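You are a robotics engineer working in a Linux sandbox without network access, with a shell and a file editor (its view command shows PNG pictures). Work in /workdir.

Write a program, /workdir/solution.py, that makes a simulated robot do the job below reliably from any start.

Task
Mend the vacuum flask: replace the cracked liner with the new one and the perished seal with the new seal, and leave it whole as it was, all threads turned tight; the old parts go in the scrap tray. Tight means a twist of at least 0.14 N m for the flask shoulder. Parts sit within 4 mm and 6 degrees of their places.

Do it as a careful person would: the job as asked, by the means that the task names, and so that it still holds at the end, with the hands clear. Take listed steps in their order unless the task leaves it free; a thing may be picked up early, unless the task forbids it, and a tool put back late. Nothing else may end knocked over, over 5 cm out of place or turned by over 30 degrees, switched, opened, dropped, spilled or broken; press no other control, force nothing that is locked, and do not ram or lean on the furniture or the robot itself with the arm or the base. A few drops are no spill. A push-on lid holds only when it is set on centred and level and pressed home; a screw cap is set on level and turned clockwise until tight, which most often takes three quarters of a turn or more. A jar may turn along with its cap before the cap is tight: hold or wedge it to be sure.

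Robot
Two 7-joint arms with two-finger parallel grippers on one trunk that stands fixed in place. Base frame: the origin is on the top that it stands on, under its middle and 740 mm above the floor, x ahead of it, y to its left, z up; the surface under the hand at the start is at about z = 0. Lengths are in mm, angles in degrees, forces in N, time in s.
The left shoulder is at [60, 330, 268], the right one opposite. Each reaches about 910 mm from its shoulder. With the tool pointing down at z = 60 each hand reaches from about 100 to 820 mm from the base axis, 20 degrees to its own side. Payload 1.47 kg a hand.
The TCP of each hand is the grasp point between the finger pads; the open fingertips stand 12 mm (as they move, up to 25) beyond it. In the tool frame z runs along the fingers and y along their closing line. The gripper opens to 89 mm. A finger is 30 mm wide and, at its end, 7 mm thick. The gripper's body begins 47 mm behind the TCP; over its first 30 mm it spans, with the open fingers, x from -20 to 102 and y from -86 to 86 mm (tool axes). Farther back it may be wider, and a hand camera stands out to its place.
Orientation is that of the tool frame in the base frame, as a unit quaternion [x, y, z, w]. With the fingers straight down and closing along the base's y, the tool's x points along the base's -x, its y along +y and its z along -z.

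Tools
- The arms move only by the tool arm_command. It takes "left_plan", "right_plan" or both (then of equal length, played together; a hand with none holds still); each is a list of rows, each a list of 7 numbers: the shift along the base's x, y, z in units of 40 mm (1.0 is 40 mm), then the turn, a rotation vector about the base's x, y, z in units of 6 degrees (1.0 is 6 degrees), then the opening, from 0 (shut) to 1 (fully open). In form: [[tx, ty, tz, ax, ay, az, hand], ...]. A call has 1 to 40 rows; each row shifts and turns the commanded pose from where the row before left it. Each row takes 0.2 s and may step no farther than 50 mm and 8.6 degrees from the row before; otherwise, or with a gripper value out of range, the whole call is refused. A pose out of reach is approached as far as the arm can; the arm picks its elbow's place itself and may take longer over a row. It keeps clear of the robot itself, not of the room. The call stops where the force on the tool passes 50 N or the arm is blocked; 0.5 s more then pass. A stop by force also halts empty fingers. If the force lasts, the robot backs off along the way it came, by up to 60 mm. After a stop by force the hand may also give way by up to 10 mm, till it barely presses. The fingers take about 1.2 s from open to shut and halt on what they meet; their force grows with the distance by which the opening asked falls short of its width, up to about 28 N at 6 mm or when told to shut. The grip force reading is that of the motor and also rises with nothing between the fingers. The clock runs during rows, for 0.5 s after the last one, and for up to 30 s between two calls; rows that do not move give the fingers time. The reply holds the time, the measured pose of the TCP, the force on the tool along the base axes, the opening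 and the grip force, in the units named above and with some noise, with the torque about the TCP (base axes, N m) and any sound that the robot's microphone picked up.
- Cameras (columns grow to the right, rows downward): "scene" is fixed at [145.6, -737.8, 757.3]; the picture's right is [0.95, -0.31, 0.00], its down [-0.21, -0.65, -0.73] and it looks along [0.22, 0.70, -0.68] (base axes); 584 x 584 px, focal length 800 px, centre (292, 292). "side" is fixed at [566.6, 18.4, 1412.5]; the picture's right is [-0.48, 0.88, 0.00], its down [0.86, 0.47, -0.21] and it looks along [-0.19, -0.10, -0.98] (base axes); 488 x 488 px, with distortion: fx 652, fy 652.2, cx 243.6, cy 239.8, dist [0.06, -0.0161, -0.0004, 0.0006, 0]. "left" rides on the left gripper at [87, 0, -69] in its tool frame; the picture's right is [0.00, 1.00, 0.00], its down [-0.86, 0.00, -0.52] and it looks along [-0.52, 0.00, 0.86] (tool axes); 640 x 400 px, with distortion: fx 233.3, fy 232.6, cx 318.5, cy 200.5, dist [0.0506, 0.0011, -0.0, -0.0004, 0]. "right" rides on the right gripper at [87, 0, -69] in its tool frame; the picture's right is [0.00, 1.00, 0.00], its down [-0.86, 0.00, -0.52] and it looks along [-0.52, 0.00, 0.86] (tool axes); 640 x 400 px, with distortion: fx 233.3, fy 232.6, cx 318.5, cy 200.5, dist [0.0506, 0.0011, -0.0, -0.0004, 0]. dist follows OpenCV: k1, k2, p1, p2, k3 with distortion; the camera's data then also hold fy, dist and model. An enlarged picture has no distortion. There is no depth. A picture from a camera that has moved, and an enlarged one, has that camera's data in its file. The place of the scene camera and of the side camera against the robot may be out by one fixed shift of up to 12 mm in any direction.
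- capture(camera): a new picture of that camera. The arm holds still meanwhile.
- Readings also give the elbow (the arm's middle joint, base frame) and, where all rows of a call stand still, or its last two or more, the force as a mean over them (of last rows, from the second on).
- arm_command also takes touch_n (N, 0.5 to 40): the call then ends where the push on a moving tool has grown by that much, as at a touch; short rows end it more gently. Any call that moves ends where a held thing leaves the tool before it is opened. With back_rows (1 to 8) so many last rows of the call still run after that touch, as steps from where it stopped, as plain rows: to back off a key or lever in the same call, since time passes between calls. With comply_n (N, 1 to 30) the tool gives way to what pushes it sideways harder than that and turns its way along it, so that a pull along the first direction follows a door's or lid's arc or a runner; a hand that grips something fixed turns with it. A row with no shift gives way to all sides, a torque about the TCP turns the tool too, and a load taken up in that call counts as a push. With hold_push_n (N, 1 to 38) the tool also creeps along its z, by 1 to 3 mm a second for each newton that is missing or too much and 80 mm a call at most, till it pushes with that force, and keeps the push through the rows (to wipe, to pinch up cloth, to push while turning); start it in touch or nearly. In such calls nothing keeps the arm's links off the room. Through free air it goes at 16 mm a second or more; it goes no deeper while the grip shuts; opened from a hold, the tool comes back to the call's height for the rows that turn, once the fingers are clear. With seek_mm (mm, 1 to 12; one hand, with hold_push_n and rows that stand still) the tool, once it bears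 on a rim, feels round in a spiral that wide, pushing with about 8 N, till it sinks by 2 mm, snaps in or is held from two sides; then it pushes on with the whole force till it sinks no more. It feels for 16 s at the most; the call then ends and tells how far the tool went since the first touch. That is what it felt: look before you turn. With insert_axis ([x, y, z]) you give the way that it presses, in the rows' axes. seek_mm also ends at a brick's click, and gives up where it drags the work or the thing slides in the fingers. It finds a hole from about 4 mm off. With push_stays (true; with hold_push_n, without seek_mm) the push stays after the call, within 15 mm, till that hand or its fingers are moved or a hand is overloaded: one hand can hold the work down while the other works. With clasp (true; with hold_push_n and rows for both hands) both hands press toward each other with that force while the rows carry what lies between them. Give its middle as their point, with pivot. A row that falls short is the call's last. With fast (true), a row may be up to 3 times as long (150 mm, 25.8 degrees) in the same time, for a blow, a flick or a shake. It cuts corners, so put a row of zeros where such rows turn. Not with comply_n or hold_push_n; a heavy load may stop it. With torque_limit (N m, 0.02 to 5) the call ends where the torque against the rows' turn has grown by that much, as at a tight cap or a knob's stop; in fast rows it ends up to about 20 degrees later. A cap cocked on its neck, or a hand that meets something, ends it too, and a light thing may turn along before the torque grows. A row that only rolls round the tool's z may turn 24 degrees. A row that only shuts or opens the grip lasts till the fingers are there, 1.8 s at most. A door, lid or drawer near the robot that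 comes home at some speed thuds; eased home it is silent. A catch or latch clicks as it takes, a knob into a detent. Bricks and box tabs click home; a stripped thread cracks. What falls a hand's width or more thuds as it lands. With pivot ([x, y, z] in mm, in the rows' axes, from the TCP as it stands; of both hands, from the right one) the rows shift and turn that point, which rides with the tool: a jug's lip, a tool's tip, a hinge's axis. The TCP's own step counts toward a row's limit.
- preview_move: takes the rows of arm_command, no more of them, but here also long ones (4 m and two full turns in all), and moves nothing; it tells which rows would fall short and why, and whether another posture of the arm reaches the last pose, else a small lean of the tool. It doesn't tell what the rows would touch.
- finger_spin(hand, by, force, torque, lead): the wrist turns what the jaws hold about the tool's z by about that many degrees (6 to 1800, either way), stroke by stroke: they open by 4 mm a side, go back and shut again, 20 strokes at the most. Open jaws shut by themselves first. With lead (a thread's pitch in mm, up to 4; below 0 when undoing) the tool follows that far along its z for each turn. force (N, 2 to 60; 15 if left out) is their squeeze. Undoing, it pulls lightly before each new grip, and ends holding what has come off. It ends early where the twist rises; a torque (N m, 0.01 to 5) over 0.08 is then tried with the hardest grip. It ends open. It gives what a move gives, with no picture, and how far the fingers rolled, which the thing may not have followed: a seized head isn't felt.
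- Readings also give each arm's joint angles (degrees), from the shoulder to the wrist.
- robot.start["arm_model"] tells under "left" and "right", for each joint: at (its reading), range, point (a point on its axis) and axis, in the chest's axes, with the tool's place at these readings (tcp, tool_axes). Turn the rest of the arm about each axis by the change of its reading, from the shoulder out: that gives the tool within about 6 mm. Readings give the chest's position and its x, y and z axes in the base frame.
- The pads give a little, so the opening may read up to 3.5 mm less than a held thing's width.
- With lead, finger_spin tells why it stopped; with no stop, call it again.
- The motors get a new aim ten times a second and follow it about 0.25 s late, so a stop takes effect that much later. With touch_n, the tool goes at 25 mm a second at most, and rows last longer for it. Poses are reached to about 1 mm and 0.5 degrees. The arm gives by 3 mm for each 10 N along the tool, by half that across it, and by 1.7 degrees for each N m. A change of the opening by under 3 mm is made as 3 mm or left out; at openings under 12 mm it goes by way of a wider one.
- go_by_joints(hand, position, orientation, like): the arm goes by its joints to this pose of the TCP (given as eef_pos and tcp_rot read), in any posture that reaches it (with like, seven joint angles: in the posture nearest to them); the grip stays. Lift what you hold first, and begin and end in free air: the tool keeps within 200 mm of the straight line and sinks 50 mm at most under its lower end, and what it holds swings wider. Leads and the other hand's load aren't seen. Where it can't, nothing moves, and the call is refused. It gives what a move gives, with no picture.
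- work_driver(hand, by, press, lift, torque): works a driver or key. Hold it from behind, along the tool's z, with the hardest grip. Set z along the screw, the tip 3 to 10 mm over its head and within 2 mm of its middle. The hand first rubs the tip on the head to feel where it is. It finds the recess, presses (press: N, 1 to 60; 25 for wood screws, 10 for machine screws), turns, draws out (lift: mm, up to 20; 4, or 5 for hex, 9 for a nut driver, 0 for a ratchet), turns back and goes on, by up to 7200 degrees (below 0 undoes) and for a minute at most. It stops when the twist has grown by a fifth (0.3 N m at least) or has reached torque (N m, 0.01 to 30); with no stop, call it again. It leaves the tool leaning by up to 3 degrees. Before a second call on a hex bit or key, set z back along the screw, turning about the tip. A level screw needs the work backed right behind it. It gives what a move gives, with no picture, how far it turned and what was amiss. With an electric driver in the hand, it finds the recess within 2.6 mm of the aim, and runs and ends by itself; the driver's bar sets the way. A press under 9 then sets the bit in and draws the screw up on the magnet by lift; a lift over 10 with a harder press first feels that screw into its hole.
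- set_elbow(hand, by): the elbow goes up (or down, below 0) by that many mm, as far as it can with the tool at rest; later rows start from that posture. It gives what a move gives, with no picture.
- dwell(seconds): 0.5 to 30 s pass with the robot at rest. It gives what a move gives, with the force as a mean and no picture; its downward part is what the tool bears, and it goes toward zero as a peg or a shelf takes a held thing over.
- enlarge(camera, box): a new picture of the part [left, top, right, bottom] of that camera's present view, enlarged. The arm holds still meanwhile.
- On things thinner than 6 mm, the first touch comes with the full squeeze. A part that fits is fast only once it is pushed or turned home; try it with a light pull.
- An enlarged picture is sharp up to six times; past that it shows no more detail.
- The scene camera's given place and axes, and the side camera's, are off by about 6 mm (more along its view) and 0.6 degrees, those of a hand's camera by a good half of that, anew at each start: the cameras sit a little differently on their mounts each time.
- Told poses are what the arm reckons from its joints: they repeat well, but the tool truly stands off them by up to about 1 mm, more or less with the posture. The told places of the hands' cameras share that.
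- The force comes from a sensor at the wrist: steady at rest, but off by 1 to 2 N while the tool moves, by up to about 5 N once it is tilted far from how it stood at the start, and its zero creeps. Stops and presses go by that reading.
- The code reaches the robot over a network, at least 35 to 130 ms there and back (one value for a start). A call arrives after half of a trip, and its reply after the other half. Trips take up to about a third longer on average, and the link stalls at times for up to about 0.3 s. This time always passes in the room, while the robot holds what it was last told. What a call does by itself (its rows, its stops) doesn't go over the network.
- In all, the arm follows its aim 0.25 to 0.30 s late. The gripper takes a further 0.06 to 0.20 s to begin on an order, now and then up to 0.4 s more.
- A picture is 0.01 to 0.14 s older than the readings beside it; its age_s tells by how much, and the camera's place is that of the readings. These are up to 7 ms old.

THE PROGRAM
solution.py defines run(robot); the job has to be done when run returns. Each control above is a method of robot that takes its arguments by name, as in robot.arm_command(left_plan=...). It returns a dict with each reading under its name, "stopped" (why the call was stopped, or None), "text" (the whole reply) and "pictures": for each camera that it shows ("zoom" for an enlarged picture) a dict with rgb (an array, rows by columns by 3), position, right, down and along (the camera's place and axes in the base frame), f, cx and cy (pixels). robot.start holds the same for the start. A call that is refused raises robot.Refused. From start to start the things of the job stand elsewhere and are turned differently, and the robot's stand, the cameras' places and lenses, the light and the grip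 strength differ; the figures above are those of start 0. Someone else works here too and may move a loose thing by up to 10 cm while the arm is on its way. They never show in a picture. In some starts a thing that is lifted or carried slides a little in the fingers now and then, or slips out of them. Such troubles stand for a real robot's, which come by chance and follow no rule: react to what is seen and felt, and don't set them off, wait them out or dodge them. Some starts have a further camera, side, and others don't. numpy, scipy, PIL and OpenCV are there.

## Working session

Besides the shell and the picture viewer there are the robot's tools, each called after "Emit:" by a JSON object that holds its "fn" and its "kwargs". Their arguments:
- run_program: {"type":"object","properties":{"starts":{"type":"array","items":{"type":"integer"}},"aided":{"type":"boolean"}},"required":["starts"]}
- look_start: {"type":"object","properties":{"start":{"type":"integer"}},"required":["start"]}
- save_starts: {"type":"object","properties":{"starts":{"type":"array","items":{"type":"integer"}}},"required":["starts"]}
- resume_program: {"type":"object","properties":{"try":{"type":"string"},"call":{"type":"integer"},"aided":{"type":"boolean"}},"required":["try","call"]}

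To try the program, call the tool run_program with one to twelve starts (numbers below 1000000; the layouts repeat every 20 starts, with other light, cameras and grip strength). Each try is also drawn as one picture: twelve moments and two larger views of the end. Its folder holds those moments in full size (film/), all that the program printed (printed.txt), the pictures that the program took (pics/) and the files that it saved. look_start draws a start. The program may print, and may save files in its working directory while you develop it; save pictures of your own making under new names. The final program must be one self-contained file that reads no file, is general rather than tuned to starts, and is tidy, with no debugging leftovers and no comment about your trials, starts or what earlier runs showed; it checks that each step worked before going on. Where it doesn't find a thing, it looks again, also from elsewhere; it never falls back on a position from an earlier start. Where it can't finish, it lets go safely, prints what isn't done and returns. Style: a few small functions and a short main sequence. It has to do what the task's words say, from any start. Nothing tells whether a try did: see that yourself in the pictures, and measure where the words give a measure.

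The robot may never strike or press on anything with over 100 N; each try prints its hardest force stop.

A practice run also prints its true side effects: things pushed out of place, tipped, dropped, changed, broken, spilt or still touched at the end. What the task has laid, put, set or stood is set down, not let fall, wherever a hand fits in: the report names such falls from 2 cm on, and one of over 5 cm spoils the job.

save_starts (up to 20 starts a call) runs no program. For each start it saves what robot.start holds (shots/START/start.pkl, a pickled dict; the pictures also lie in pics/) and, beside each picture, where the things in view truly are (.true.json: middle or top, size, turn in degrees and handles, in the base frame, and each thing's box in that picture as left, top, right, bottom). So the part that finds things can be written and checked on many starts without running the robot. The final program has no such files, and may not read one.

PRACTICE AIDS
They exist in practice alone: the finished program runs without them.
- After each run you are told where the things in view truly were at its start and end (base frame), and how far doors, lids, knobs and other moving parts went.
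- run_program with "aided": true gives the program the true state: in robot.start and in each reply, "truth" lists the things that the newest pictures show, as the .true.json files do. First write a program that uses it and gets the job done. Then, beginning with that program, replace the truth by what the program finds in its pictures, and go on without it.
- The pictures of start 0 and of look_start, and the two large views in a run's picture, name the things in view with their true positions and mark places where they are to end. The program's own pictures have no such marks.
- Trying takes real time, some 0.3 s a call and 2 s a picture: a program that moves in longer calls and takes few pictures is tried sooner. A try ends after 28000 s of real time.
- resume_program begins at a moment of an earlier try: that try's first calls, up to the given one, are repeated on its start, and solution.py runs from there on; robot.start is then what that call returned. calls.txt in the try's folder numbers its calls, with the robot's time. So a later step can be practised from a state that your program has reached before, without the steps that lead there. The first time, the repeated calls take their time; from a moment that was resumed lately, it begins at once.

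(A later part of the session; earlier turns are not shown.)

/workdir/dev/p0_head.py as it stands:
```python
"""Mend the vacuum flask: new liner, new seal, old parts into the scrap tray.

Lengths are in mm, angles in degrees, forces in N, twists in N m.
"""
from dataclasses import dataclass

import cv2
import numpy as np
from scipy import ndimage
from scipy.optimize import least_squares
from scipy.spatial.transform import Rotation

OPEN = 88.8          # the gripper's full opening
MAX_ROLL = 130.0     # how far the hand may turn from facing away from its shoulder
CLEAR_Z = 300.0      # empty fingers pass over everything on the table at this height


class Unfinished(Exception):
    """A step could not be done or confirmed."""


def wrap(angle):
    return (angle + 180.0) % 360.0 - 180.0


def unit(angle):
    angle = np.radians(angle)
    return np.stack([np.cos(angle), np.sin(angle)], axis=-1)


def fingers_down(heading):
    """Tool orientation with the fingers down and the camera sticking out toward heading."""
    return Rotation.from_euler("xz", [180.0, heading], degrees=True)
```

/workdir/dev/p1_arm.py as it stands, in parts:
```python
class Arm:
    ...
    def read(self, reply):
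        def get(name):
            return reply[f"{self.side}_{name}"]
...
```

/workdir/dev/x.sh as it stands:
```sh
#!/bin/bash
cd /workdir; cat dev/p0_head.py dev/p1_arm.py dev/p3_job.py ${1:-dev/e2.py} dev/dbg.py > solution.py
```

```bash
cd /workdir; for s in 0 6 7 9; do echo "== $s"; grep -h "HOLD\|MOVED\|left the tool" runs/030_start$s/printed.txt | awk '/HOLD/{printf "%s ", $0; next}{print}' | sed 's/HOLD//g; s/ w=[0-9.]* g=[0-9.]* F=[-0-9.]*//g; s/flask //g; s/  */ /g' | cut -c1-900; echo; grep -h "UNSCREW\|SCREW\|TIGHT\|T flask body\|seat \|T flask shoulder" runs/030_start$s/printed.txt | sed 's/stopped in row.*//; s/tilt.*//; s/T flask //; s/  */ /g;s/\(\.[0-9][0-9]\)[0-9]*/\1/g; s/\.0\b//g' | tr '\n' ';' | cut -c1-2200; echo; done; grep -l MOVED runs/030*/printed.txt
```

```text
== 0
 cover off=[-1.5 -0.9 0.2] tilt=0 cover off=[-0.8 -1.3 -0.2] tilt=0 shoulder off=[1.5 0.1 0. ] tilt=0 shoulder off=[-0.7 -0.9 -0.5] tilt=0 98 144.9 r 6 p=[349.5, -125.7, 191.7] h=35 F=[0.18, 0.29, -0.21] M=[-0.07, 0.01, -0.01] w=41.2 g=0.3 j=[78, -26, -39, 143, -19, 59, 16] STOP stopped in row 5 (right hand): the held thing left the tool; the commanded pose is now the measured one
 113 163.7 r 6 p=[348.7, -125.4, 192.5] h=35 F=[0.56, 0.02, -1.2] M=[-0.05, 0.03, 0.0] w=40.8 g=2.2 j=[78, -26, -40, 142, -19, 60, 16] STOP stopped in row 5 (right hand): the held thing left the tool; the commanded pose is now the measured one
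 perished seal off=[ 1.3 -0.4 17. ] tilt=2 perished seal off=[ 2.6 0.3 16.2] tilt=2 cracked liner off=[ 0.5 -0.7 -0.4] tilt=0 cracked liner off=[ 0.3 -1.5 -0.4] tilt=0 new liner off=[ 1.4 -0. -1.5] tilt=0 new liner off=[ 1.2 -0.6 -1.1] tilt=0 

 body [357, -154, 68] yaw -68 ; shoulder [348, -131, 166] yaw -68 ; seat flask cover over by 0.3 F 0.9; body [367, -151, 67] yaw -59 ; shoulder [354, -129, 166] yaw -51 ; UNSCREW 260 None; body [364, -145, 68] yaw -45 ; shoulder [346, -127, 169] yaw -167 ; UNSCREW 520 None; body [371, -143, 68] yaw -34 ; shoulder [350, -128, 170] yaw 94 ; UNSCREW 758.43 ; body [372, -139, 68] yaw -31 ; shoulder [350, -126, 172] yaw -26 ; shoulder [350, -126, 179] yaw -26 ; shoulder [594, -258, 55] yaw 157 ; seat flask shoulder over by -0.1 F 0.5; shoulder [595, -258, 43] yaw 158 ; seat cracked liner over by -0.5 F -2; seat new liner over by -1.2 F -1.9;

== 6
 cover off=[-0.7 0.2 -0. ] tilt=0 cover off=[-0. -0.2 -0.6] tilt=0 shoulder off=[ 0.1 -0.3 -0.5] tilt=0 shoulder off=[-0.7 0.1 0.5] tilt=0 100 146.9 l 6 p=[241.7, 118.8, 193.0] h=-50 F=[-0.39, -0.32, 0.15] M=[0.05, -0.04, 0.01] w=51.6 g=0.0 j=[22, -41, 25, 155, 18, 65, -16] STOP stopped in row 6 (left hand): the held thing left the tool; the commanded pose is now the measured one
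 perished seal off=[-0.3 -0.6 21.6] tilt=3 perished seal off=[-1.4 -0.5 22.5] tilt=3 cracked liner off=[ 0. 0.1 -0.4] tilt=0 cracked liner off=[ 0.2 0.2 -0.6] tilt=0 new liner off=[-0.4 0.8 -0.2] tilt=1 new liner off=[0.8 1. 0.3] tilt=0 new seal off=[-0.5 0.2 0.8] tilt=0 new seal off=[-0.5 0.3 -0.3] tilt=0 shoulder off=[ 1. 0.1 -0.3] tilt=0 shoulder off=[ 1.2 -0.7 0.6] tilt=0 MOVED cover [ 49. -25.]
 cover off=[ 0.1 -0.7 -0.4] tilt=0 cover off=[ 0.5 -0.2 -0.4] tilt=0 

 body [232, 93, 68] yaw -106 ; shoulder [239, 117, 166] yaw -106 ; seat flask cover over by -0.1 F 0.5; body [238, 97, 67] yaw -100 ; shoulder [243, 122, 166] yaw -90 ; UNSCREW 260 None; body [238, 92, 68] yaw -90 ; shoulder [238, 117, 168] yaw 154 ; UNSCREW 520 None; body [242, 93, 68] yaw -84 ; shoulder [240, 118, 170] yaw 53 ; UNSCREW 744.59 ; body [244, 94, 68] yaw -83 ; shoulder [241, 119, 172] yaw -82 ; shoulder [240, 119, 180] yaw -82 ; shoulder [510, -75, 55] yaw 76 ; seat flask shoulder over by 0.3 F 0.6; shoulder [510, -75, 43] yaw 76 ; seat cracked liner over by -0.6 F -1.6; seat new liner over by -0.2 F -1.7; seat new seal over by 0.3 F 0.6; shoulder [510, -75, 58] yaw 76 ; shoulder [239, 119, 254] yaw -46 ; seat flask shoulder over by 0 F 0.4; SCREW 260 [238.9 124.3 201.8] -0.02 None; body [238, 94, 68] yaw -95 ; shoulder [241, 119, 170] yaw 54 ; SCREW 520 [239.1 121.9 198.8] 0.02 None; body [235, 95, 68] yaw -99 ; shoulder [239, 120, 168] yaw 154 ; SCREW 726.96 [239.9 123.5 197.1] -0.03 ; body [234, 99, 68] yaw -106 ; shoulder [241, 123, 166] yaw -53 ; TIGHT -79.86 0.1 26.85; TIGHT -82.50 0.11 27.63; TIGHT -85.49 0.13 27.62; TIGHT -88.41 0.16 27.6; TIGHT -91.43 0.15 27.57; TIGHT -94.46 0.16 27.19; shoulder [242, 124, 166] yaw -70 ; seat flask cover over by -0.3 F 0.5;

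== 7
 cover off=[-0.8 -0.3 -0.7] tilt=0 cover off=[-0.2 -0.4 3.5] tilt=0 shoulder off=[-0.2 -0.5 0.2] tilt=0 shoulder off=[-0.1 0.3 -0. ] tilt=0 perished seal off=[ 1.3 0.4 15.5] tilt=0 perished seal off=[ 1. -0. 14.5] tilt=0 cracked liner off=[2.1 0.8 0. ] tilt=0 cracked liner off=[2.2 0.9 0.6] tilt=0 new liner off=[ 1.3 -0.8 0.3] tilt=1 new liner off=[ 1.6 -0.2 0.2] tilt=1 new seal off=[ 1.6 -0.3 0.3] tilt=0 new seal off=[1.4 0.4 0. ] tilt=0 shoulder off=[ 1.3 0.6 -0.5] tilt=0 shoulder off=[ 0.5 0.3 -0.1] tilt=0 MOVED cover [ 2.9 -6.9]
 cover off=[-0.8 0.6 -0.7] tilt=0 cover off=[-0.9 0.3 -0.9] tilt=0 

 body [258, -64, 68] yaw -69 ; shoulder [249, -40, 166] yaw -69 ; seat flask cover over by 3.3 F 0.4; body [265, -59, 67] yaw -62 ; shoulder [253, -37, 166] yaw -53 ; UNSCREW 260 None; body [262, -60, 68] yaw -55 ; shoulder [247, -40, 168] yaw -168 ; UNSCREW 520 None; body [265, -58, 68] yaw -48 ; shoulder [249, -40, 170] yaw 91 ; UNSCREW 750.27 ; body [268, -56, 68] yaw -45 ; shoulder [250, -37, 172] yaw -37 ; shoulder [250, -38, 180] yaw -37 ; shoulder [140, 114, 55] yaw -114 ; seat flask shoulder over by 0.2 F 0.1; shoulder [140, 114, 43] yaw -114 ; seat cracked liner over by -0.2 F -1.8; seat new liner over by 0 F -2; seat new seal over by 0.3 F 0.5; shoulder [140, 114, 59] yaw -114 ; shoulder [248, -38, 254] yaw -7 ; seat flask shoulder over by 21.3 F -0.9; SCREW 260 [250.2 -33.8 201.2] 0.01 None; body [264, -58, 68] yaw -50 ; shoulder [248, -39, 170] yaw 94 ; SCREW 520 [249.1 -33.8 198.8] 0.01 None; body [263, -59, 68] yaw -54 ; shoulder [249, -38, 168] yaw -166 ; SCREW 718.88 [249.7 -34.6 196.5] 0.01 ; body [267, -53, 68] yaw -47 ; shoulder [250, -35, 166] yaw -5 ; TIGHT -71.65 0.1 27.04; TIGHT -74.57 0.15 27.3; TIGHT -77.60 0.16 28.48; TIGHT -80.17 0.34 28.13; body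 [266, -53, 68] yaw -51 ; shoulder [250, -34, 166] yaw -15 ; seat flask cover over by 35.1 F 0.2;

== 9
 cover off=[-0.4 0.3 -0.3] tilt=0 cover off=[ 0.5 0. -0.6] tilt=0 shoulder off=[ 0.4 0.2 -1.5] tilt=0 shoulder off=[ 0.1 0.5 -1.1] tilt=0 100 148.1 l 6 p=[433.0, 96.4, 192.4] h=-152 F=[-0.24, 0.14, -0.41] M=[0.0, -0.04, 0.0] w=42.4 g=0.8 j=[20, -3, 12, 127, 1, 57, -121] STOP stopped in row 5 (left hand): the held thing left the tool; the commanded pose is now the measured one
 perished seal off=[ 0.8 -0.1 21.6] tilt=8 perished seal off=[ 0.6 -0.9 21.9] tilt=8 cracked liner off=[ 0.5 -0.2 -0.2] tilt=0 cracked liner off=[ 0.8 0.7 -0.1] tilt=0 new liner off=[-1.4 0.1 0.9] tilt=0 new liner off=[-0.9 -0. 2. ] tilt=0 new seal off=[-0.2 0.4 1.4] tilt=0 new seal off=[0.3 0.3 0.5] tilt=0 shoulder off=[ 2.8 -0.1 -1.4] tilt=0 shoulder off=[ 2.2 -0.4 -1.2] tilt=0 cover off=[-0.4 -0.7 0.5] tilt=0 cover off=[-0.5 0.6 0.5] tilt=0 

 body [431, 71, 68] yaw -90 ; shoulder [431, 96, 166] yaw -90 ; seat flask cover over by -0.2 F 0.5; body [434, 73, 67] yaw -89 ; shoulder [434, 98, 166] yaw -77 ; UNSCREW 260 None; body [431, 71, 68] yaw -87 ; shoulder [430, 96, 168] yaw 168 ; UNSCREW 520 None; body [436, 71, 68] yaw -82 ; shoulder [432, 96, 171] yaw 68 ; UNSCREW 739.04 ; body [438, 72, 68] yaw -80 ; shoulder [433, 98, 172] yaw -74 ; shoulder [433, 97, 180] yaw -74 ; shoulder [270, -45, 56] yaw -138 ; seat flask shoulder over by -1 F 0.8; shoulder [270, -45, 43] yaw -138 ; seat cracked liner over by -0.3 F -2.3; seat new liner over by 1.7 F -0.9; seat new seal over by 0.7 F 1.4; shoulder [271, -44, 59] yaw -138 ; shoulder [432, 94, 254] yaw -33 ; seat flask shoulder over by 21.2 F 0.5; SCREW 260 [434.9 99.2 201.7] 0.03 None; body [435, 68, 68] yaw -89 ; shoulder [434, 92, 171] yaw 67 ; SCREW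 520 [435. 96.2 198.9] 0.04 None; body [433, 70, 68] yaw -92 ; shoulder [434, 95, 168] yaw 167 ; SCREW 732.14 [434.9 96.5 197.3] -0.02 ; body [437, 71, 68] yaw -86 ; shoulder [435, 96, 166] yaw -46 ; TIGHT -84.46 0.15 28.51; TIGHT -87.41 0.18 28.61; TIGHT -90.55 0.16 28.57; TIGHT -93.11 0.33 28; shoulder [435, 97, 166] yaw -57 ; seat flask cover over by 35.9 F 1.4;

runs/030_start6/printed.txt
runs/030_start7/printed.txt
```

```bash
cd /workdir; grep -n -B3 "T flask cover" runs/030_start6/printed.txt | grep -v "NOTE\|enlarge\|^--" | cut -c1-110 | tail -22; echo; grep -n -B2 "T flask cover" runs/030_start7/printed.txt | grep -v "NOTE\|enlarge\|^--" | cut -c1-130 | head -22;  grep -h "NOTE" runs/030*/printed.txt | sed 's/head pan[^]]*\]//; s/[0-9.-]\+/N/g' | sort | uniq -c | sort -rn | cut -c1-200
```

```text
5:      T flask cover [239.0, 117.0, 207.0] yaw -106.0 tilt 0 [171.0, 243.0]
46-  23   32.7 r 7  p=[239.1, 117.7, 233.0] h=68 F=[0.01, -0.05, -0.38] M=[0.0, -0.01, 0.0] w=58.4 g=26.8 j=[7
48-  24 r capture held:flask cover
49:      T flask cover [239.0, 117.0, 222.0] yaw -106.0 tilt 0 [186.0, 258.0]
57-  28   39.5 r 9  p=[160.1, -54.2, 58.4] h=20 F=[-0.1, -0.2, 0.0] M=[0.03, -0.02, 0.01] w=58.4 g=26.7 j=[69,
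59-  29 r capture held:flask cover
60:      T flask cover [160.0, -54.0, 48.0] yaw -155.0 tilt 0 [12.0, 84.0]
70-  34   45.8 r 6  p=[159.6, -54.5, 131.8] h=20 F=[-0.1, -0.4, -0.1] M=[0.07, -0.01, 0.0] w=75.2 g=0.0 j=[68,
72-  35 r capture put:flask cover
73:      T flask cover [160.0, -54.0, 36.0] yaw -155.0 tilt 0 [0.0, 72.0]
589- 288  393.6 r 4  p=[160.1, -53.7, 103.8] h=110 F=[-0.5, 0.1, -0.2] M=[-0.01, -0.07, 0.0] w=79.6 g=0.1 j=[3
591- 289 r capture peek
592:      T flask cover [210.0, -78.0, 36.0] yaw -155.0 tilt 0 [0.0, 72.0]
623- 309  419.5 r 7  p=[209.4, -78.6, 61.6] h=39 F=[-0.87, 0.47, -0.36] M=[-0.07, -0.12, -0.02] w=57.6 g=28.0 
625- 310 r capture held:flask cover
626:      T flask cover [209.0, -78.0, 51.0] yaw -154.0 tilt 0 [15.0, 87.0]
633- 314  425.0 r 2  p=[242.0, 124.5, 294.6] h=68 F=[-0.3, 0.5, -0.3] M=[-0.06, -0.05, 0.0] w=57.6 g=27.8 j=[2
635- 315 r capture held:flask cover
636:      T flask cover [242.0, 125.0, 284.0] yaw -125.0 tilt 0 [248.0, 321.0]
646- 320  434.1 r 6  p=[241.8, 124.0, 303.5] h=68 F=[-0.8, 0.5, 0.0] M=[-0.06, -0.12, -0.01] w=74.8 g=0.1 j=[2
648- 321 r capture put:flask cover
649:      T flask cover [242.0, 125.0, 207.0] yaw -125.0 tilt 0 [171.0, 243.0]

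3-      T new liner [497.0, -381.0, 96.0] yaw -103.0 tilt 0 [4.0, 189.0]
4-      T new seal [424.0, -229.0, 6.0] yaw 75.0 tilt 0 [0.0, 12.0]
5:      T flask cover [249.0, -40.0, 207.0] yaw -69.0 tilt 0 [171.0, 243.0]
33-  23   34.9 r 7  p=[248.7, -39.5, 232.3] h=57 F=[0.01, 0.09, -0.45] M=[-0.01, 0.01, 0.0] w=57.6 g=26.9 j=[92, -28, -30, 139, -1
34-  24 r capture held:flask cover
35:      T flask cover [248.0, -40.0, 222.0] yaw -69.0 tilt 0 [186.0, 258.0]
41-  28   41.9 r 9  p=[289.4, -225.2, 58.5] h=35 F=[0.1, 0.2, -0.4] M=[-0.04, 0.02, 0.0] w=57.6 g=25.9 j=[72, -36, -59, 169, -48, 
42-  29 r capture held:flask cover
43:      T flask cover [289.0, -225.0, 44.0] yaw -89.0 tilt 0 [8.0, 80.0]
51-  34   48.4 r 6  p=[289.8, -224.7, 132.0] h=35 F=[0.1, 0.1, -0.1] M=[-0.01, 0.01, -0.01] w=74.8 g=0.0 j=[68, -51, -46, 164, -39
52-  35 r capture put:flask cover
53:      T flask cover [293.0, -231.0, 36.0] yaw -89.0 tilt 0 [0.0, 72.0]
412- 283  401.7 r 7  p=[293.3, -231.0, 61.3] h=35 F=[-0.1, 0.14, -0.6] M=[-0.02, -0.01, -0.01] w=57.6 g=27.6 j=[32, -24, -11, 172,
413- 284 r capture held:flask cover
414:      T flask cover [293.0, -232.0, 51.0] yaw -89.0 tilt 0 [15.0, 87.0]
419- 288  407.6 r 2  p=[250.2, -34.1, 294.1] h=57 F=[0.1, 0.1, -0.3] M=[0.0, 0.02, -0.01] w=57.6 g=27.7 j=[47, -25, 9, 130, 4, 75,
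420- 289 r capture held:flask cover
421:      T flask cover [250.0, -35.0, 284.0] yaw -66.0 tilt 0 [248.0, 320.0]
427- 293  413.9 r 4  p=[250.2, -34.6, 303.0] h=57 F=[-0.1, 0.4, -0.2] M=[-0.04, -0.01, -0.01] w=74.8 g=0.1 j=[46, -26, 9, 129, 4, 
428- 294 r capture put:flask cover
429:      T flask cover [249.0, -34.0, 207.0] yaw -62.0 tilt 0 [171.0, 243.0]
    269       NOTE ['']
      2       NOTE ['stops so far: N, the hardest at N N']
      1       NOTE ['right hand out of reach, approached as far as the arm can: row N (row N: the arm would meet the other arm; short by N mm and N degrees)']
      1       NOTE ['left hand out of reach, approached as far as the arm can: row N (row N: the arm would meet the other arm; short by N mm and N degrees)']
      1       NOTE ['heard: thud']
      1       NOTE ['', 'heard: thud']
```

```bash
cd /workdir; sed -n 34,53p runs/030_start7/printed.txt | cut -c1-170; sed -n 575,622p runs/030_start6/printed.txt | grep -v "NOTE\|enlarge" | cut -c1-120; grep -A14 "STEP scrap_seal" runs/030_start4/printed.txt | cut -c1-150
```

```text
  24 r capture held:flask cover
      T flask cover [248.0, -40.0, 222.0] yaw -69.0 tilt 0 [186.0, 258.0]
  25 r enlarge held:flask cover
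   HOLD flask cover off=[-0.8 -0.3 -0.7] tilt=0 w=57.6 g=26.9 F=-0.45
  26   37.4 r 8  p=[248.9, -39.9, 297.8] h=57 F=[0.08, 0.06, -0.35] M=[-0.01, 0.0, -0.01] w=57.6 g=27.0 j=[93, -30, -28, 130, -14, 78, 14]
   spot [ 290. -225.] room 115.0 80.62257748298549
  27   39.5 r 7  p=[289.2, -225.1, 297.5] h=35 F=[-0.3, 0.4, -0.8] M=[-0.05, -0.02, 0.0] w=57.6 g=27.3 j=[72, -56, -30, 141, -24, 91, 20]
  28   41.9 r 9  p=[289.4, -225.2, 58.5] h=35 F=[0.1, 0.2, -0.4] M=[-0.04, 0.02, 0.0] w=57.6 g=25.9 j=[72, -36, -59, 169, -48, 43, 23]
  29 r capture held:flask cover
      T flask cover [289.0, -225.0, 44.0] yaw -89.0 tilt 0 [8.0, 80.0]
      T liner carton [497.0, -381.0, 25.0] yaw -103.0 tilt 0 [0.0, 50.0]
  30 r enlarge held:flask cover
   HOLD flask cover off=[-0.2 -0.4  3.5] tilt=0 w=57.6 g=25.9 F=-0.4
  31   43.5 r 3 {'touch_n': 2.5} p=[289.9, -224.9, 52.4] h=35 F=[0.1, 0.3, -0.4] M=[-0.05, 0.01, 0.01] w=57.6 g=26.7 j=[72, -34, -60, 169, -48, 41, 23]
  32   44.9 r 10 {'touch_n': 2.5} p=[290.1, -224.1, 50.3] h=35 F=[-0.3, 0.1, 0.4] M=[0.01, -0.01, 0.0] w=57.6 g=26.7 j=[73, -33, -60, 169, -48, 40, 23] STOP stopped in ro
   seat flask cover over by 3.3 F 0.4
  33   46.5 r 3  p=[290.1, -224.1, 50.2] h=35 F=[-0.12, 0.09, -0.29] M=[0.0, 0.0, -0.01] w=74.8 g=0.0 j=[73, -33, -60, 169, -48, 40, 23]
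  34   48.4 r 6  p=[289.8, -224.7, 132.0] h=35 F=[0.1, 0.1, -0.1] M=[-0.01, 0.01, -0.01] w=74.8 g=0.0 j=[68, -51, -46, 164, -39, 63, 21]
  35 r capture put:flask cover
      T flask cover [293.0, -231.0, 36.0] yaw -89.0 tilt 0 [0.0, 72.0]
 278  383.9 r 7  p=[241.8, 124.3, 295.2] h=68 F=[-0.4, 0.4, -0.3] M=[-0.05, -0.07, 0.0] w=66.8 g=0.2 j=[10, 4, 60, 104, 
 279 r capture look:flask shoulder
 281  388.0 r 17  p=[160.1, -53.4, 275.6] h=-60 F=[-0.4, 0.6, 0.1] M=[-0.08, -0.06, -0.01] w=88.8 g=0.0 j=[2, -60, 44, 1
 282  389.6 r 5  p=[160.7, -53.6, 172.3] h=-60 F=[-0.3, 0.3, -0.1] M=[-0.03, -0.05, 0.0] w=88.8 g=0.1 j=[4, -61, 57, 151
 283 r capture look:flask cover
 285  392.1 r 9  p=[160.2, -53.6, 171.8] h=110 F=[-0.5, 0.6, -0.1] M=[-0.08, -0.09, -0.01] w=88.8 g=0.1 j=[37, -37, 31, 
 286 r capture look:flask cover
 288  393.6 r 4  p=[160.1, -53.7, 103.8] h=110 F=[-0.5, 0.1, -0.2] M=[-0.01, -0.07, 0.0] w=79.6 g=0.1 j=[37, -27, 36, 16
 289 r capture peek
      T flask cover [210.0, -78.0, 36.0] yaw -155.0 tilt 0 [0.0, 72.0]
 290  395.3 r 13 {'touch_n': 3.0} p=[159.7, -53.2, 87.6] h=110 F=[-0.9, 0.0, 1.3] M=[0.0, -0.14, 0.0] w=79.6 g=0.4 j=[36
 291  397.3 r 7  p=[159.9, -53.3, 117.3] h=110 F=[-0.7, 0.35, -0.01] M=[-0.06, -0.1, -0.01] w=79.6 g=0.0 j=[37, -30, 35,
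 292  402.4 r 22  p=[159.7, -53.7, 172.8] h=-60 F=[-0.7, 0.4, -0.1] M=[-0.05, -0.11, -0.01] w=88.8 g=0.1 j=[7, -58, 55, 
 293 r capture look:flask cover
 295  404.9 r 9  p=[159.9, -53.9, 172.0] h=110 F=[-0.4, 0.4, -0.2] M=[-0.06, -0.06, -0.01] w=88.8 g=0.0 j=[41, -36, 28, 
 296 r capture look:flask cover
   MOVED flask cover [ 49. -25.]
 298  407.8 r 11  p=[208.7, -78.6, 132.5] h=-171 F=[-0.9, 0.3, 0.1] M=[-0.04, -0.13, 0.0] w=88.8 g=0.0 j=[53, -28, 7, 16
 299  408.9 r 2  p=[208.7, -78.5, 132.6] h=-171 F=[-0.82, 0.3, 0.08] M=[-0.03, -0.14, -0.01] w=88.8 g=0.0 j=[53, -28, 7,
 300 r capture look:flask cover
 302  411.3 r 8  p=[208.9, -78.6, 132.0] h=39 F=[-0.5, 0.3, -0.2] M=[-0.05, -0.08, 0.0] w=88.8 g=0.1 j=[23, -34, 38, 159
 303 r capture look:flask cover
 305  412.4 r 2  p=[208.3, -79.2, 104.2] h=39 F=[-0.6, 0.4, 0.0] M=[-0.04, -0.1, -0.01] w=79.6 g=0.1 j=[23, -30, 40, 161
 306 r capture peek
 307  415.7 r 13 {'touch_n': 3.0} p=[208.6, -78.5, 46.4] h=39 F=[-0.5, 0.7, 0.2] M=[-0.09, -0.08, -0.01] w=79.6 g=0.1 j=
 308  417.5 r 3  p=[208.6, -78.5, 46.6] h=39 F=[-0.59, 0.63, 0.42] M=[-0.1, -0.1, 0.0] w=57.6 g=27.7 j=[18, -15, 47, 164
STEP scrap_seal
  86  126.3 r 4  p=[169.3, -24.2, 257.7] h=90 F=[-0.2, 0.2, -0.1] M=[-0.04, -0.03, 0.01] w=88.8 g=0.0 j=[27, -38, 35, 139, 21, 74, -40]
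  87  130.9 r 20  p=[304.3, 108.7, 257.2] h=-69 F=[-0.4, 0.2, 0.0] M=[-0.04, -0.06, 0.01] w=88.8 g=0.1 j=[-47, -31, 92, 104, 32, 77, 107]
  88  132.0 r 2  p=[304.3, 108.4, 257.3] h=-69 F=[-0.37, 0.19, -0.1] M=[-0.03, -0.04, 0.01] w=88.8 g=0.0 j=[-47, -31, 92, 104, 32, 77, 106]
  89 r capture look:perished seal
      T perished seal [305.0, 111.0, 195.0] yaw -119.0 tilt 15 [183.0, 208.0]
  90 r enlarge look:perished seal
  91  134.1 r 7  p=[304.8, 108.4, 258.0] h=61 F=[-0.4, 0.2, 0.0] M=[-0.03, -0.05, 0.01] w=88.8 g=0.1 j=[-58, -11, 114, 106, 11, 70, -9]
  92 r capture look:perished seal
  93 r enlarge look:perished seal
  94  135.3 r 2  p=[305.4, 111.9, 230.2] h=61 F=[-0.6, 0.4, 0.1] M=[-0.07, -0.07, 0.01] w=64.0 g=0.0 j=[-60, -14, 115, 108, 14, 66, -11]
  95 r capture peek
  96  138.0 r 10 {'touch_n': 3.0} p=[305.5, 112.1, 188.2] h=61 F=[-0.5, 0.1, 0.1] M=[-0.03, -0.06, 0.0] w=64.0 g=0.1 j=[-61, -18, 117, 112, 18, 60, -1
  97  139.6 r 3  p=[305.4, 112.1, 188.2] h=61 F=[-0.57, 0.18, 0.07] M=[-0.03, -0.08, 0.01] w=44.0 g=4.0 j=[-61, -18, 117, 112, 18, 60, -14]
  98  142.0 r 6  p=[305.5, 111.9, 192.4] h=61 F=[-0.44, 0.26, -0.07] M=[-0.06, -0.06, 0.0] w=43.6 g=4.8 j=[-61, -18, 117, 112, 18, 61, -14]
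```

```bash
cd /workdir; python3 - <<'EOF'
import pickle,numpy as np
from scipy.spatial.transform import Rotation as R
np.set_printoptions(precision=3,suppress=True,linewidth=200)
for i in range(20):
    s=pickle.load(open(f'shots/{i}/start.pkl','rb'))
    out=[]
    for side in ('right','left'):
        p=s['pictures'][side]; r=R.from_quat(s[side+'_tcp_rot']).inv()
        out.append(f"{np.round(r.apply(p['position']-s[side+'_eef_pos']))} {np.round(r.apply(p['along']),2)} {p['rgb'].shape[:2]} f{p['f']} {p.get('model')} {np.array(p.get('dist',[]))[[0,1,4]] if 'dist' in p else None}")
    print(i,out[0],'' if out[0][:30]==out[1][:30] else out[1], np.round(s['arm_model']['right']['point'][0]), list(s['pictures']))
EOF
grep -B16 "STEP scrap_seal" runs/030_start4/printed.txt | grep -v enlarge | cut -c1-130 | head -3;  grep -A12 "UNSCREW 7" runs/030_start4/printed.txt | cut -c1-130
```

```text
0 [ 86.  -0. -69.] [-0.52  0.    0.86] (400, 640) f233.3 radial [0.051 0.001 0.   ] [ 86.   1. -70.] [-0.52  0.    0.86] (400, 640) f233.3 radial [0.051 0.001 0.   ] [  60. -330.    0.] ['scene', 'right', 'left', 'side']
1 [ 87.   1. -69.] [-0.52 -0.    0.86] (400, 640) f233.3 radial [0.051 0.001 0.   ] [ 87.   0. -69.] [-0.52 -0.    0.86] (400, 640) f233.3 radial [0.051 0.001 0.   ] [  60. -330.    0.] ['scene', 'right', 'left', 'side']
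2 [ 86.  -1. -69.] [-0.52 -0.    0.86] (400, 640) f233.3 radial [0.051 0.001 0.   ] [ 86.   0. -70.] [-0.52 -0.    0.86] (400, 640) f233.3 radial [0.051 0.001 0.   ] [  60. -330.    0.] ['scene', 'right', 'left', 'side']
3 [ 87.   0. -69.] [-0.52 -0.    0.86] (400, 640) f233.3 radial [0.051 0.001 0.   ] [ 88.  -0. -70.] [-0.52 -0.    0.86] (400, 640) f233.3 radial [0.051 0.001 0.   ] [  60. -330.    0.] ['scene', 'right', 'left', 'side']
4 [ 87.  -0. -69.] [-0.52  0.    0.86] (400, 640) f233.3 radial [0.051 0.001 0.   ] [ 86.  -0. -70.] [-0.52  0.    0.86] (400, 640) f233.3 radial [0.051 0.001 0.   ] [  60. -330.    0.] ['scene', 'right', 'left', 'side']
5 [ 87.  -1. -69.] [-0.52 -0.    0.86] (400, 640) f233.3 radial [0.051 0.001 0.   ] [ 85.  -0. -70.] [-0.52 -0.    0.86] (400, 640) f233.3 radial [0.051 0.001 0.   ] [  60. -330.    0.] ['scene', 'right', 'left', 'side']
6 [ 87.  -1. -69.] [-0.52  0.    0.86] (400, 640) f233.3 radial [0.051 0.001 0.   ] [ 86.  -1. -70.] [-0.52  0.    0.86] (400, 640) f233.3 radial [0.051 0.001 0.   ] [  60. -330.    0.] ['scene', 'right', 'left', 'side']
7 [ 87.   1. -69.] [-0.52 -0.    0.86] (400, 640) f233.3 radial [0.051 0.001 0.   ] [ 88.  -1. -70.] [-0.52 -0.    0.86] (400, 640) f233.3 radial [0.051 0.001 0.   ] [  60. -330.    0.] ['scene', 'right', 'left', 'side']
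8 [ 87.  -1. -69.] [-0.52  0.    0.86] (400, 640) f233.3 radial [0.051 0.001 0.   ] [ 85.  -0. -70.] [-0.52  0.    0.86] (400, 640) f233.3 radial [0.051 0.001 0.   ] [  60. -330.    0.] ['scene', 'right', 'left', 'side']
9 [ 86.  -1. -69.] [-0.52 -0.    0.86] (400, 640) f233.3 radial [0.051 0.001 0.   ] [ 86.  -0. -70.] [-0.52 -0.    0.86] (400, 640) f233.3 radial [0.051 0.001 0.   ] [  60. -330.    0.] ['scene', 'right', 'left', 'side']
10 [ 88.   1. -69.] [-0.52  0.    0.86] (400, 640) f233.3 radial [0.051 0.001 0.   ] [ 88.  -0. -70.] [-0.52 -0.    0.86] (400, 640) f233.3 radial [0.051 0.001 0.   ] [  60. -330.    0.] ['scene', 'right', 'left', 'side']
11 [ 87.  -1. -69.] [-0.52  0.    0.86] (400, 640) f233.3 radial [0.051 0.001 0.   ] [ 86.  -1. -70.] [-0.52  0.    0.86] (400, 640) f233.3 radial [0.051 0.001 0.   ] [  60. -330.    0.] ['scene', 'right', 'left', 'side']
12 [ 87.  -0. -68.] [-0.52 -0.    0.86] (400, 640) f233.3 radial [0.051 0.001 0.   ] [ 86.   1. -70.] [-0.52 -0.    0.86] (400, 640) f233.3 radial [0.051 0.001 0.   ] [  60. -330.    0.] ['scene', 'right', 'left', 'side']
13 [ 86.   1. -69.] [-0.52  0.    0.86] (400, 640) f233.3 radial [0.051 0.001 0.   ] [ 87.   1. -70.] [-0.52  0.    0.86] (400, 640) f233.3 radial [0.051 0.001 0.   ] [  60. -330.    0.] ['scene', 'right', 'left', 'side']
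14 [ 87.   0. -69.] [-0.52 -0.    0.86] (400, 640) f233.3 radial [0.051 0.001 0.   ] [ 87.  -0. -70.] [-0.52 -0.    0.86] (400, 640) f233.3 radial [0.051 0.001 0.   ] [  60. -330.    0.] ['scene', 'right', 'left', 'side']
15 [ 88.   0. -69.] [-0.52 -0.    0.86] (400, 640) f233.3 radial [0.051 0.001 0.   ] [ 87.  -1. -70.] [-0.52 -0.    0.86] (400, 640) f233.3 radial [0.051 0.001 0.   ] [  60. -330.    0.] ['scene', 'right', 'left', 'side']
16 [ 86.  -1. -69.] [-0.52  0.    0.86] (400, 640) f233.3 radial [0.051 0.001 0.   ] [ 86.   0. -70.] [-0.52  0.    0.86] (400, 640) f233.3 radial [0.051 0.001 0.   ] [  60. -330.    0.] ['scene', 'right', 'left', 'side']
17 [ 87.   1. -69.] [-0.52 -0.    0.86] (400, 640) f233.3 radial [0.051 0.001 0.   ] [ 88.  -0. -70.] [-0.52 -0.    0.86] (400, 640) f233.3 radial [0.051 0.001 0.   ] [  60. -330.    0.] ['scene', 'right', 'left', 'side']
18 [ 88.  -0. -69.] [-0.52  0.    0.86] (400, 640) f233.3 radial [0.051 0.001 0.   ] [ 86.  -1. -70.] [-0.52  0.    0.86] (400, 640) f233.3 radial [0.051 0.001 0.   ] [  60. -330.    0.] ['scene', 'right', 'left', 'side']
19 [ 86.  -0. -69.] [-0.52  0.    0.86] (400, 640) f233.3 radial [0.051 0.001 0.   ] [ 87.   1. -70.] [-0.52 -0.    0.86] (400, 640) f233.3 radial [0.051 0.001 0.   ] [  60. -330.    0.] ['scene', 'right', 'left', 'side']
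      T pouring ring [170.0, -25.0, 102.0] yaw 171.0 tilt 1 [91.0, 112.0]
      T cork stopper [168.0, -25.0, 98.0] yaw 171.0 tilt 1 [68.0, 127.0]
      T flask shoulder [170.0, -24.0, 56.0] yaw 171.0 tilt 1 [13.0, 100.0]
   UNSCREW 758.8303613189532 stopped in row 21 (right hand): the torque grew by the amount asked; the commanded pose is now the me
  69  107.5 r 8 {'hold_push_n': 1} p=[305.7, 110.5, 203.0] h=170 F=[0.23, -0.36, 0.98] M=[-0.07, -0.02, -0.01] w=50.8 g=26.4 j=[29
  70 r capture peek
      T flask body [293.0, 90.0, 68.0] yaw -120.0 tilt 0 [0.0, 135.0]
      T pouring ring [305.0, 112.0, 217.0] yaw -110.0 tilt 0 [207.0, 227.0]
      T cork stopper [305.0, 112.0, 213.0] yaw -110.0 tilt 0 [184.0, 242.0]
      T flask shoulder [305.0, 112.0, 172.0] yaw -110.0 tilt 0 [129.0, 215.0]
  71  109.4 r 6  p=[305.4, 110.5, 210.6] h=170 F=[-0.46, 0.23, -0.8] M=[-0.04, -0.07, 0.01] w=50.8 g=27.0 j=[29, 9, 34, 111, -6, 6
  72 r capture held:flask shoulder
      T pouring ring [305.0, 112.0, 225.0] yaw -110.0 tilt 0 [215.0, 235.0]
      T cork stopper [305.0, 112.0, 221.0] yaw -110.0 tilt 0 [192.0, 250.0]
      T flask shoulder [305.0, 111.0, 180.0] yaw -110.0 tilt 0 [136.0, 223.0]
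  73 r enlarge held:flask shoulder
```

```bash
cd /workdir; cat > dev/data.py <<'EOF'
import pickle,glob,os,numpy as np,cv2
def load(run):
    L=pickle.load(open(f'{run}/log.pkl','rb'))
    fs=sorted(f for f in glob.glob(f'{run}/pics/*.png') if not os.path.basename(f).startswith('000'))
    fs=sorted(fs,key=lambda f:int(os.path.basename(f).split('_')[0]))
    assert len(L)==len(fs),(run,len(L),len(fs))
    T={}
    for l,f in zip(L,fs):
        for t in l['truth'] or []:
            if 'centre' in t: T[t['name']]=t
            if t['name']=='scrap tray' and 'top' in t: T['tray']=t
        l['T']=dict(T); l['file']=f
    return L
def pic(l):
    return dict(l['pic'],rgb=cv2.imread(l['file'])[...,::-1].copy())
def truth(l,name):
    t=l['T'][name]; xy=np.array(t['centre'][:2],float)
    if name=='flask body': xy-=25.3*np.array([np.cos(np.radians(t['yaw'])),np.sin(np.radians(t['yaw']))])
    top=t['foot_top_z'][1]
    if name=='flask shoulder':
        t=l['T'].get('cork stopper'); top=t['foot_top_z'][1] if t else 236
    return xy,top
EOF
cat > dev/p2_see.py <<'EOF'
def rectify(picture, xy, z):
    """The picture's colours at the points xy of the level plane z, and which of them it shows."""
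    ray = np.dstack([xy, np.full(xy.shape[:2], z)]) - picture["position"]
    depth = np.maximum(ray @ picture["along"], 1.0)
    u, v = ray @ picture["right"] / depth, ray @ picture["down"] / depth
    k1, k2 = picture.get("dist", (0.0, 0.0))[:2]
    square = np.minimum(u * u + v * v, 9.0)
    gain = 1 + k1 * square + k2 * square**2
    cols = (picture["cx"] + picture["f"] * u * gain).astype(np.float32)
    rows = (picture["cy"] + picture.get("fy", picture["f"]) * v * gain).astype(np.float32)
    rgb = picture["rgb"].astype(np.float32)
    shown = (cols > 1) & (cols < rgb.shape[1] - 2) & (rows > 1) & (rows < rgb.shape[0] - 2)
    return cv2.remap(rgb, cols, rows, cv2.INTER_LINEAR, borderMode=cv2.BORDER_REPLICATE), shown


def patch(xy, half, cell):
    """A square grid of points round xy."""
    steps = np.arange(-round(half / cell), round(half / cell) + 1) * cell
    return np.stack(np.meshgrid(steps, steps), axis=-1) + xy
EOF
cat > dev/t3.py <<'EOF'
import sys; sys.path.insert(0,'dev'); from data import *
exec(open('dev/p0_head.py').read()+open('dev/p2_see.py').read())
names=['flask cover','flask shoulder','perished seal','cracked liner','flask body','new liner','new seal']
rows=[]
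for run in ('runs/030_start6','runs/030_start7','runs/030_start9'):
    L=load(run)
    for k in (0,-1):
        row=[]
        for n in names:
            l=[l for l in L if l['tag']=='look:'+n and l['kind']=='enlarge'][k]
            xy,top=truth(l,n); half=55 if n=='flask body' else 36
            im,_=rectify(pic(l),patch(xy,half,half/105),top)
            row.append(im)
        rows.append(np.hstack(row))
cv2.imwrite('v/m.png',np.vstack(rows)[...,::-1])
EOF
python3 dev/t3.py
```

```text
[ WARN:0@0.826] global loadsave.cpp:1063 imwrite_ Unsupported depth image for selected encoder is fallbacked to CV_8U.
```

View /workdir/v/m.png

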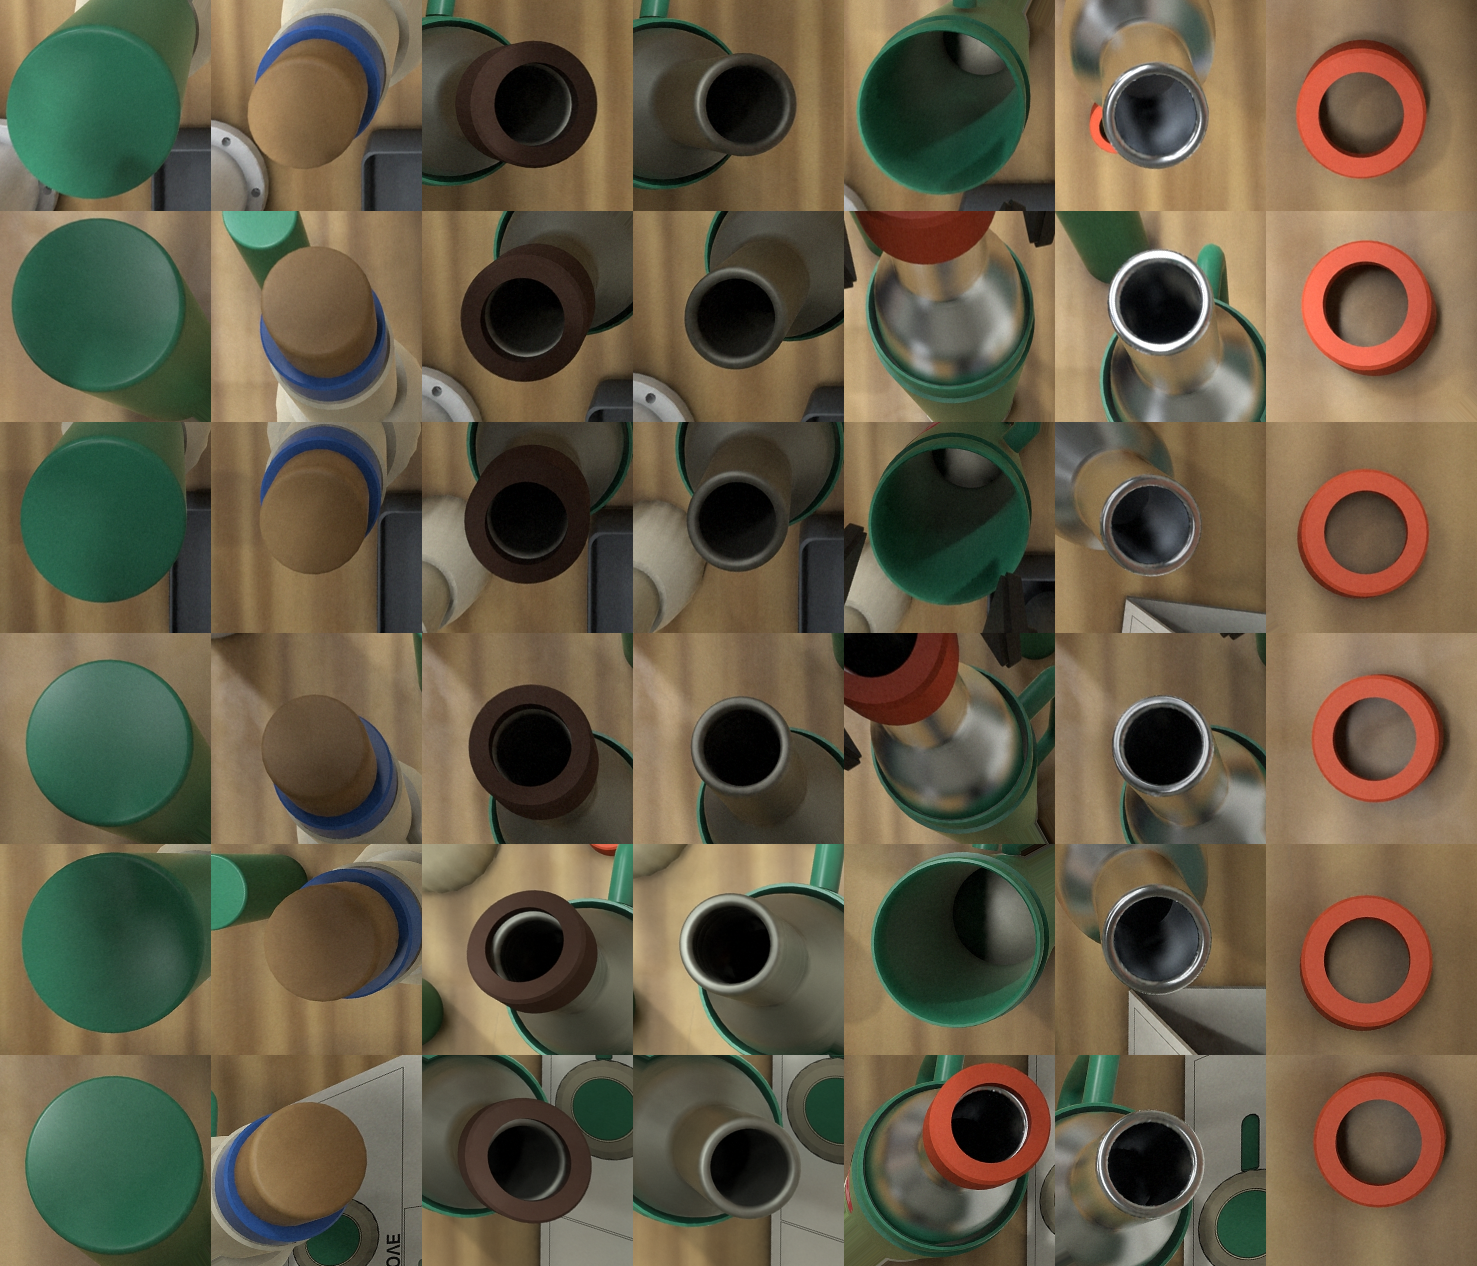

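```bash
cd /workdir; for s in 0 2 3 4 5 6 7 8 9; do echo "== $s $(grep -m1 'T perished' runs/030_start$s/printed.txt) $(grep -m1 'T cracked' runs/030_start$s/printed.txt | cut -c1-50)"; grep -A12 "UNSCREW 7" runs/030_start$s/printed.txt | grep " r [0-9]" | head -3 | cut -c1-125;  done
```

```text
== 0       T perished seal [350.0, -126.0, 192.0] yaw -31.0 tilt 0 [186.0, 198.0]       T cracked liner [350.0, -126.0, 103.0] yaw -
  69  110.8 r 8 {'hold_push_n': 1} p=[351.0, -126.7, 204.0] h=143 F=[-0.2, 0.2, 0.95] M=[-0.07, -0.02, -0.01] w=50.8 g=26.8 j
  71  112.7 r 6  p=[351.1, -127.0, 211.0] h=143 F=[0.11, 0.31, -0.62] M=[-0.06, 0.02, -0.01] w=50.8 g=27.2 j=[66, -24, -29, 1
== 2       T perished seal [198.0, 74.0, 192.0] yaw -107.0 tilt 0 [186.0, 198.0]       T cracked liner [197.0, 74.0, 103.0] yaw -10
  69  109.1 r 8 {'hold_push_n': 1} p=[198.7, 72.3, 203.2] h=170 F=[-0.18, -0.83, 0.92] M=[-0.02, -0.06, 0.0] w=51.7 g=23.6 j=
  71  111.0 r 6  p=[198.4, 72.8, 211.1] h=170 F=[-0.1, -0.16, -0.8] M=[0.02, -0.01, 0.0] w=51.7 g=23.1 j=[51, -8, 20, 128, 3,
== 3       T perished seal [327.0, -127.0, 192.0] yaw -66.0 tilt 0 [186.0, 198.0]       T cracked liner [326.0, -127.0, 103.0] yaw -
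  69  109.8 r 8 {'hold_push_n': 1} p=[327.3, -127.3, 203.0] h=134 F=[0.18, 0.02, 1.05] M=[-0.03, 0.07, 0.0] w=51.2 g=27.7 j=[
  71  111.7 r 6  p=[327.1, -127.6, 210.6] h=134 F=[0.26, 0.0, -0.58] M=[-0.01, 0.04, 0.0] w=51.2 g=28.0 j=[65, -28, -25, 144,
== 4       T perished seal [305.0, 111.0, 195.0] yaw -119.0 tilt 15 [183.0, 208.0]       T cracked liner [305.0, 113.0, 103.0] yaw -1
  69  107.5 r 8 {'hold_push_n': 1} p=[305.7, 110.5, 203.0] h=170 F=[0.23, -0.36, 0.98] M=[-0.07, -0.02, -0.01] w=50.8 g=26.4 
  71  109.4 r 6  p=[305.4, 110.5, 210.6] h=170 F=[-0.46, 0.23, -0.8] M=[-0.04, -0.07, 0.01] w=50.8 g=27.0 j=[29, 9, 34, 111, 
== 5       T perished seal [122.0, -14.0, 192.0] yaw -89.0 tilt 0 [186.0, 198.0]       T cracked liner [122.0, -14.0, 103.0] yaw -8
  76  114.2 r 8 {'hold_push_n': 1} p=[120.8, -14.9, 203.9] h=124 F=[1.19, 0.35, 3.05] M=[0.18, 0.03, -0.02] w=51.3 g=27.0 j=[
  78  115.9 r 3  p=[120.8, -15.0, 202.8] h=124 F=[0.17, -0.11, 0.52] M=[0.02, -0.01, -0.01] w=63.2 g=0.1 j=[63, -29, 15, 148,
  79  116.9 r 2  p=[120.8, -15.1, 202.8] h=124 F=[0.0, -0.1, 0.1] M=[0.03, 0.0, 0.0] w=63.2 g=0.0 j=[63, -29, 15, 148, 8, 61,
== 6       T perished seal [241.0, 119.0, 192.0] yaw -83.0 tilt 0 [186.0, 198.0]       T cracked liner [241.0, 119.0, 103.0] yaw -8
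  69  105.0 r 8 {'hold_push_n': 1} p=[240.3, 119.4, 204.3] h=163 F=[-0.26, -0.99, 1.18] M=[0.04, 0.0, 0.0] w=51.6 g=27.6 j=[3
  71  107.0 r 6  p=[240.2, 119.3, 211.5] h=163 F=[-0.15, -0.51, -0.71] M=[0.09, -0.01, 0.0] w=51.6 g=27.2 j=[33, 4, 36, 116, 
== 7       T perished seal [250.0, -38.0, 192.0] yaw -45.0 tilt 0 [186.0, 198.0]       T cracked liner [250.0, -38.0, 103.0] yaw -4
  69  112.6 r 8 {'hold_push_n': 1} p=[250.0, -37.6, 203.9] h=157 F=[-0.15, -0.46, 0.92] M=[-0.03, 0.01, -0.01] w=51.2 g=27.2 
  71  114.6 r 6  p=[250.0, -37.5, 212.2] h=157 F=[0.02, 0.09, -0.92] M=[-0.01, 0.0, -0.01] w=51.2 g=26.5 j=[70, -23, -12, 142
== 8       T perished seal [379.0, 20.0, 192.0] yaw -128.0 tilt 0 [186.0, 198.0]       T cracked liner [379.0, 20.0, 103.0] yaw -12
  69  108.1 r 8 {'hold_push_n': 1} p=[378.9, 20.4, 202.5] h=141 F=[-0.29, -0.16, 1.23] M=[-0.03, 0.0, -0.01] w=50.9 g=26.4 j=
  71  109.9 r 6  p=[378.7, 20.0, 210.3] h=141 F=[-0.11, 0.06, -0.79] M=[-0.02, 0.01, -0.01] w=50.9 g=26.6 j=[26, 2, 22, 118, 
== 9       T perished seal [433.0, 96.0, 195.0] yaw -79.0 tilt 12 [183.0, 207.0]       T cracked liner [433.0, 97.0, 103.0] yaw -80
  69  111.1 r 8 {'hold_push_n': 1} p=[433.2, 97.3, 202.9] h=138 F=[0.27, 0.18, 1.12] M=[-0.07, 0.07, 0.01] w=50.8 g=26.2 j=[3
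  71  113.0 r 6  p=[433.2, 96.6, 210.5] h=138 F=[0.18, 0.3, -0.66] M=[-0.04, 0.03, 0.01] w=50.8 g=26.4 j=[32, 20, 20, 95, -7,
```

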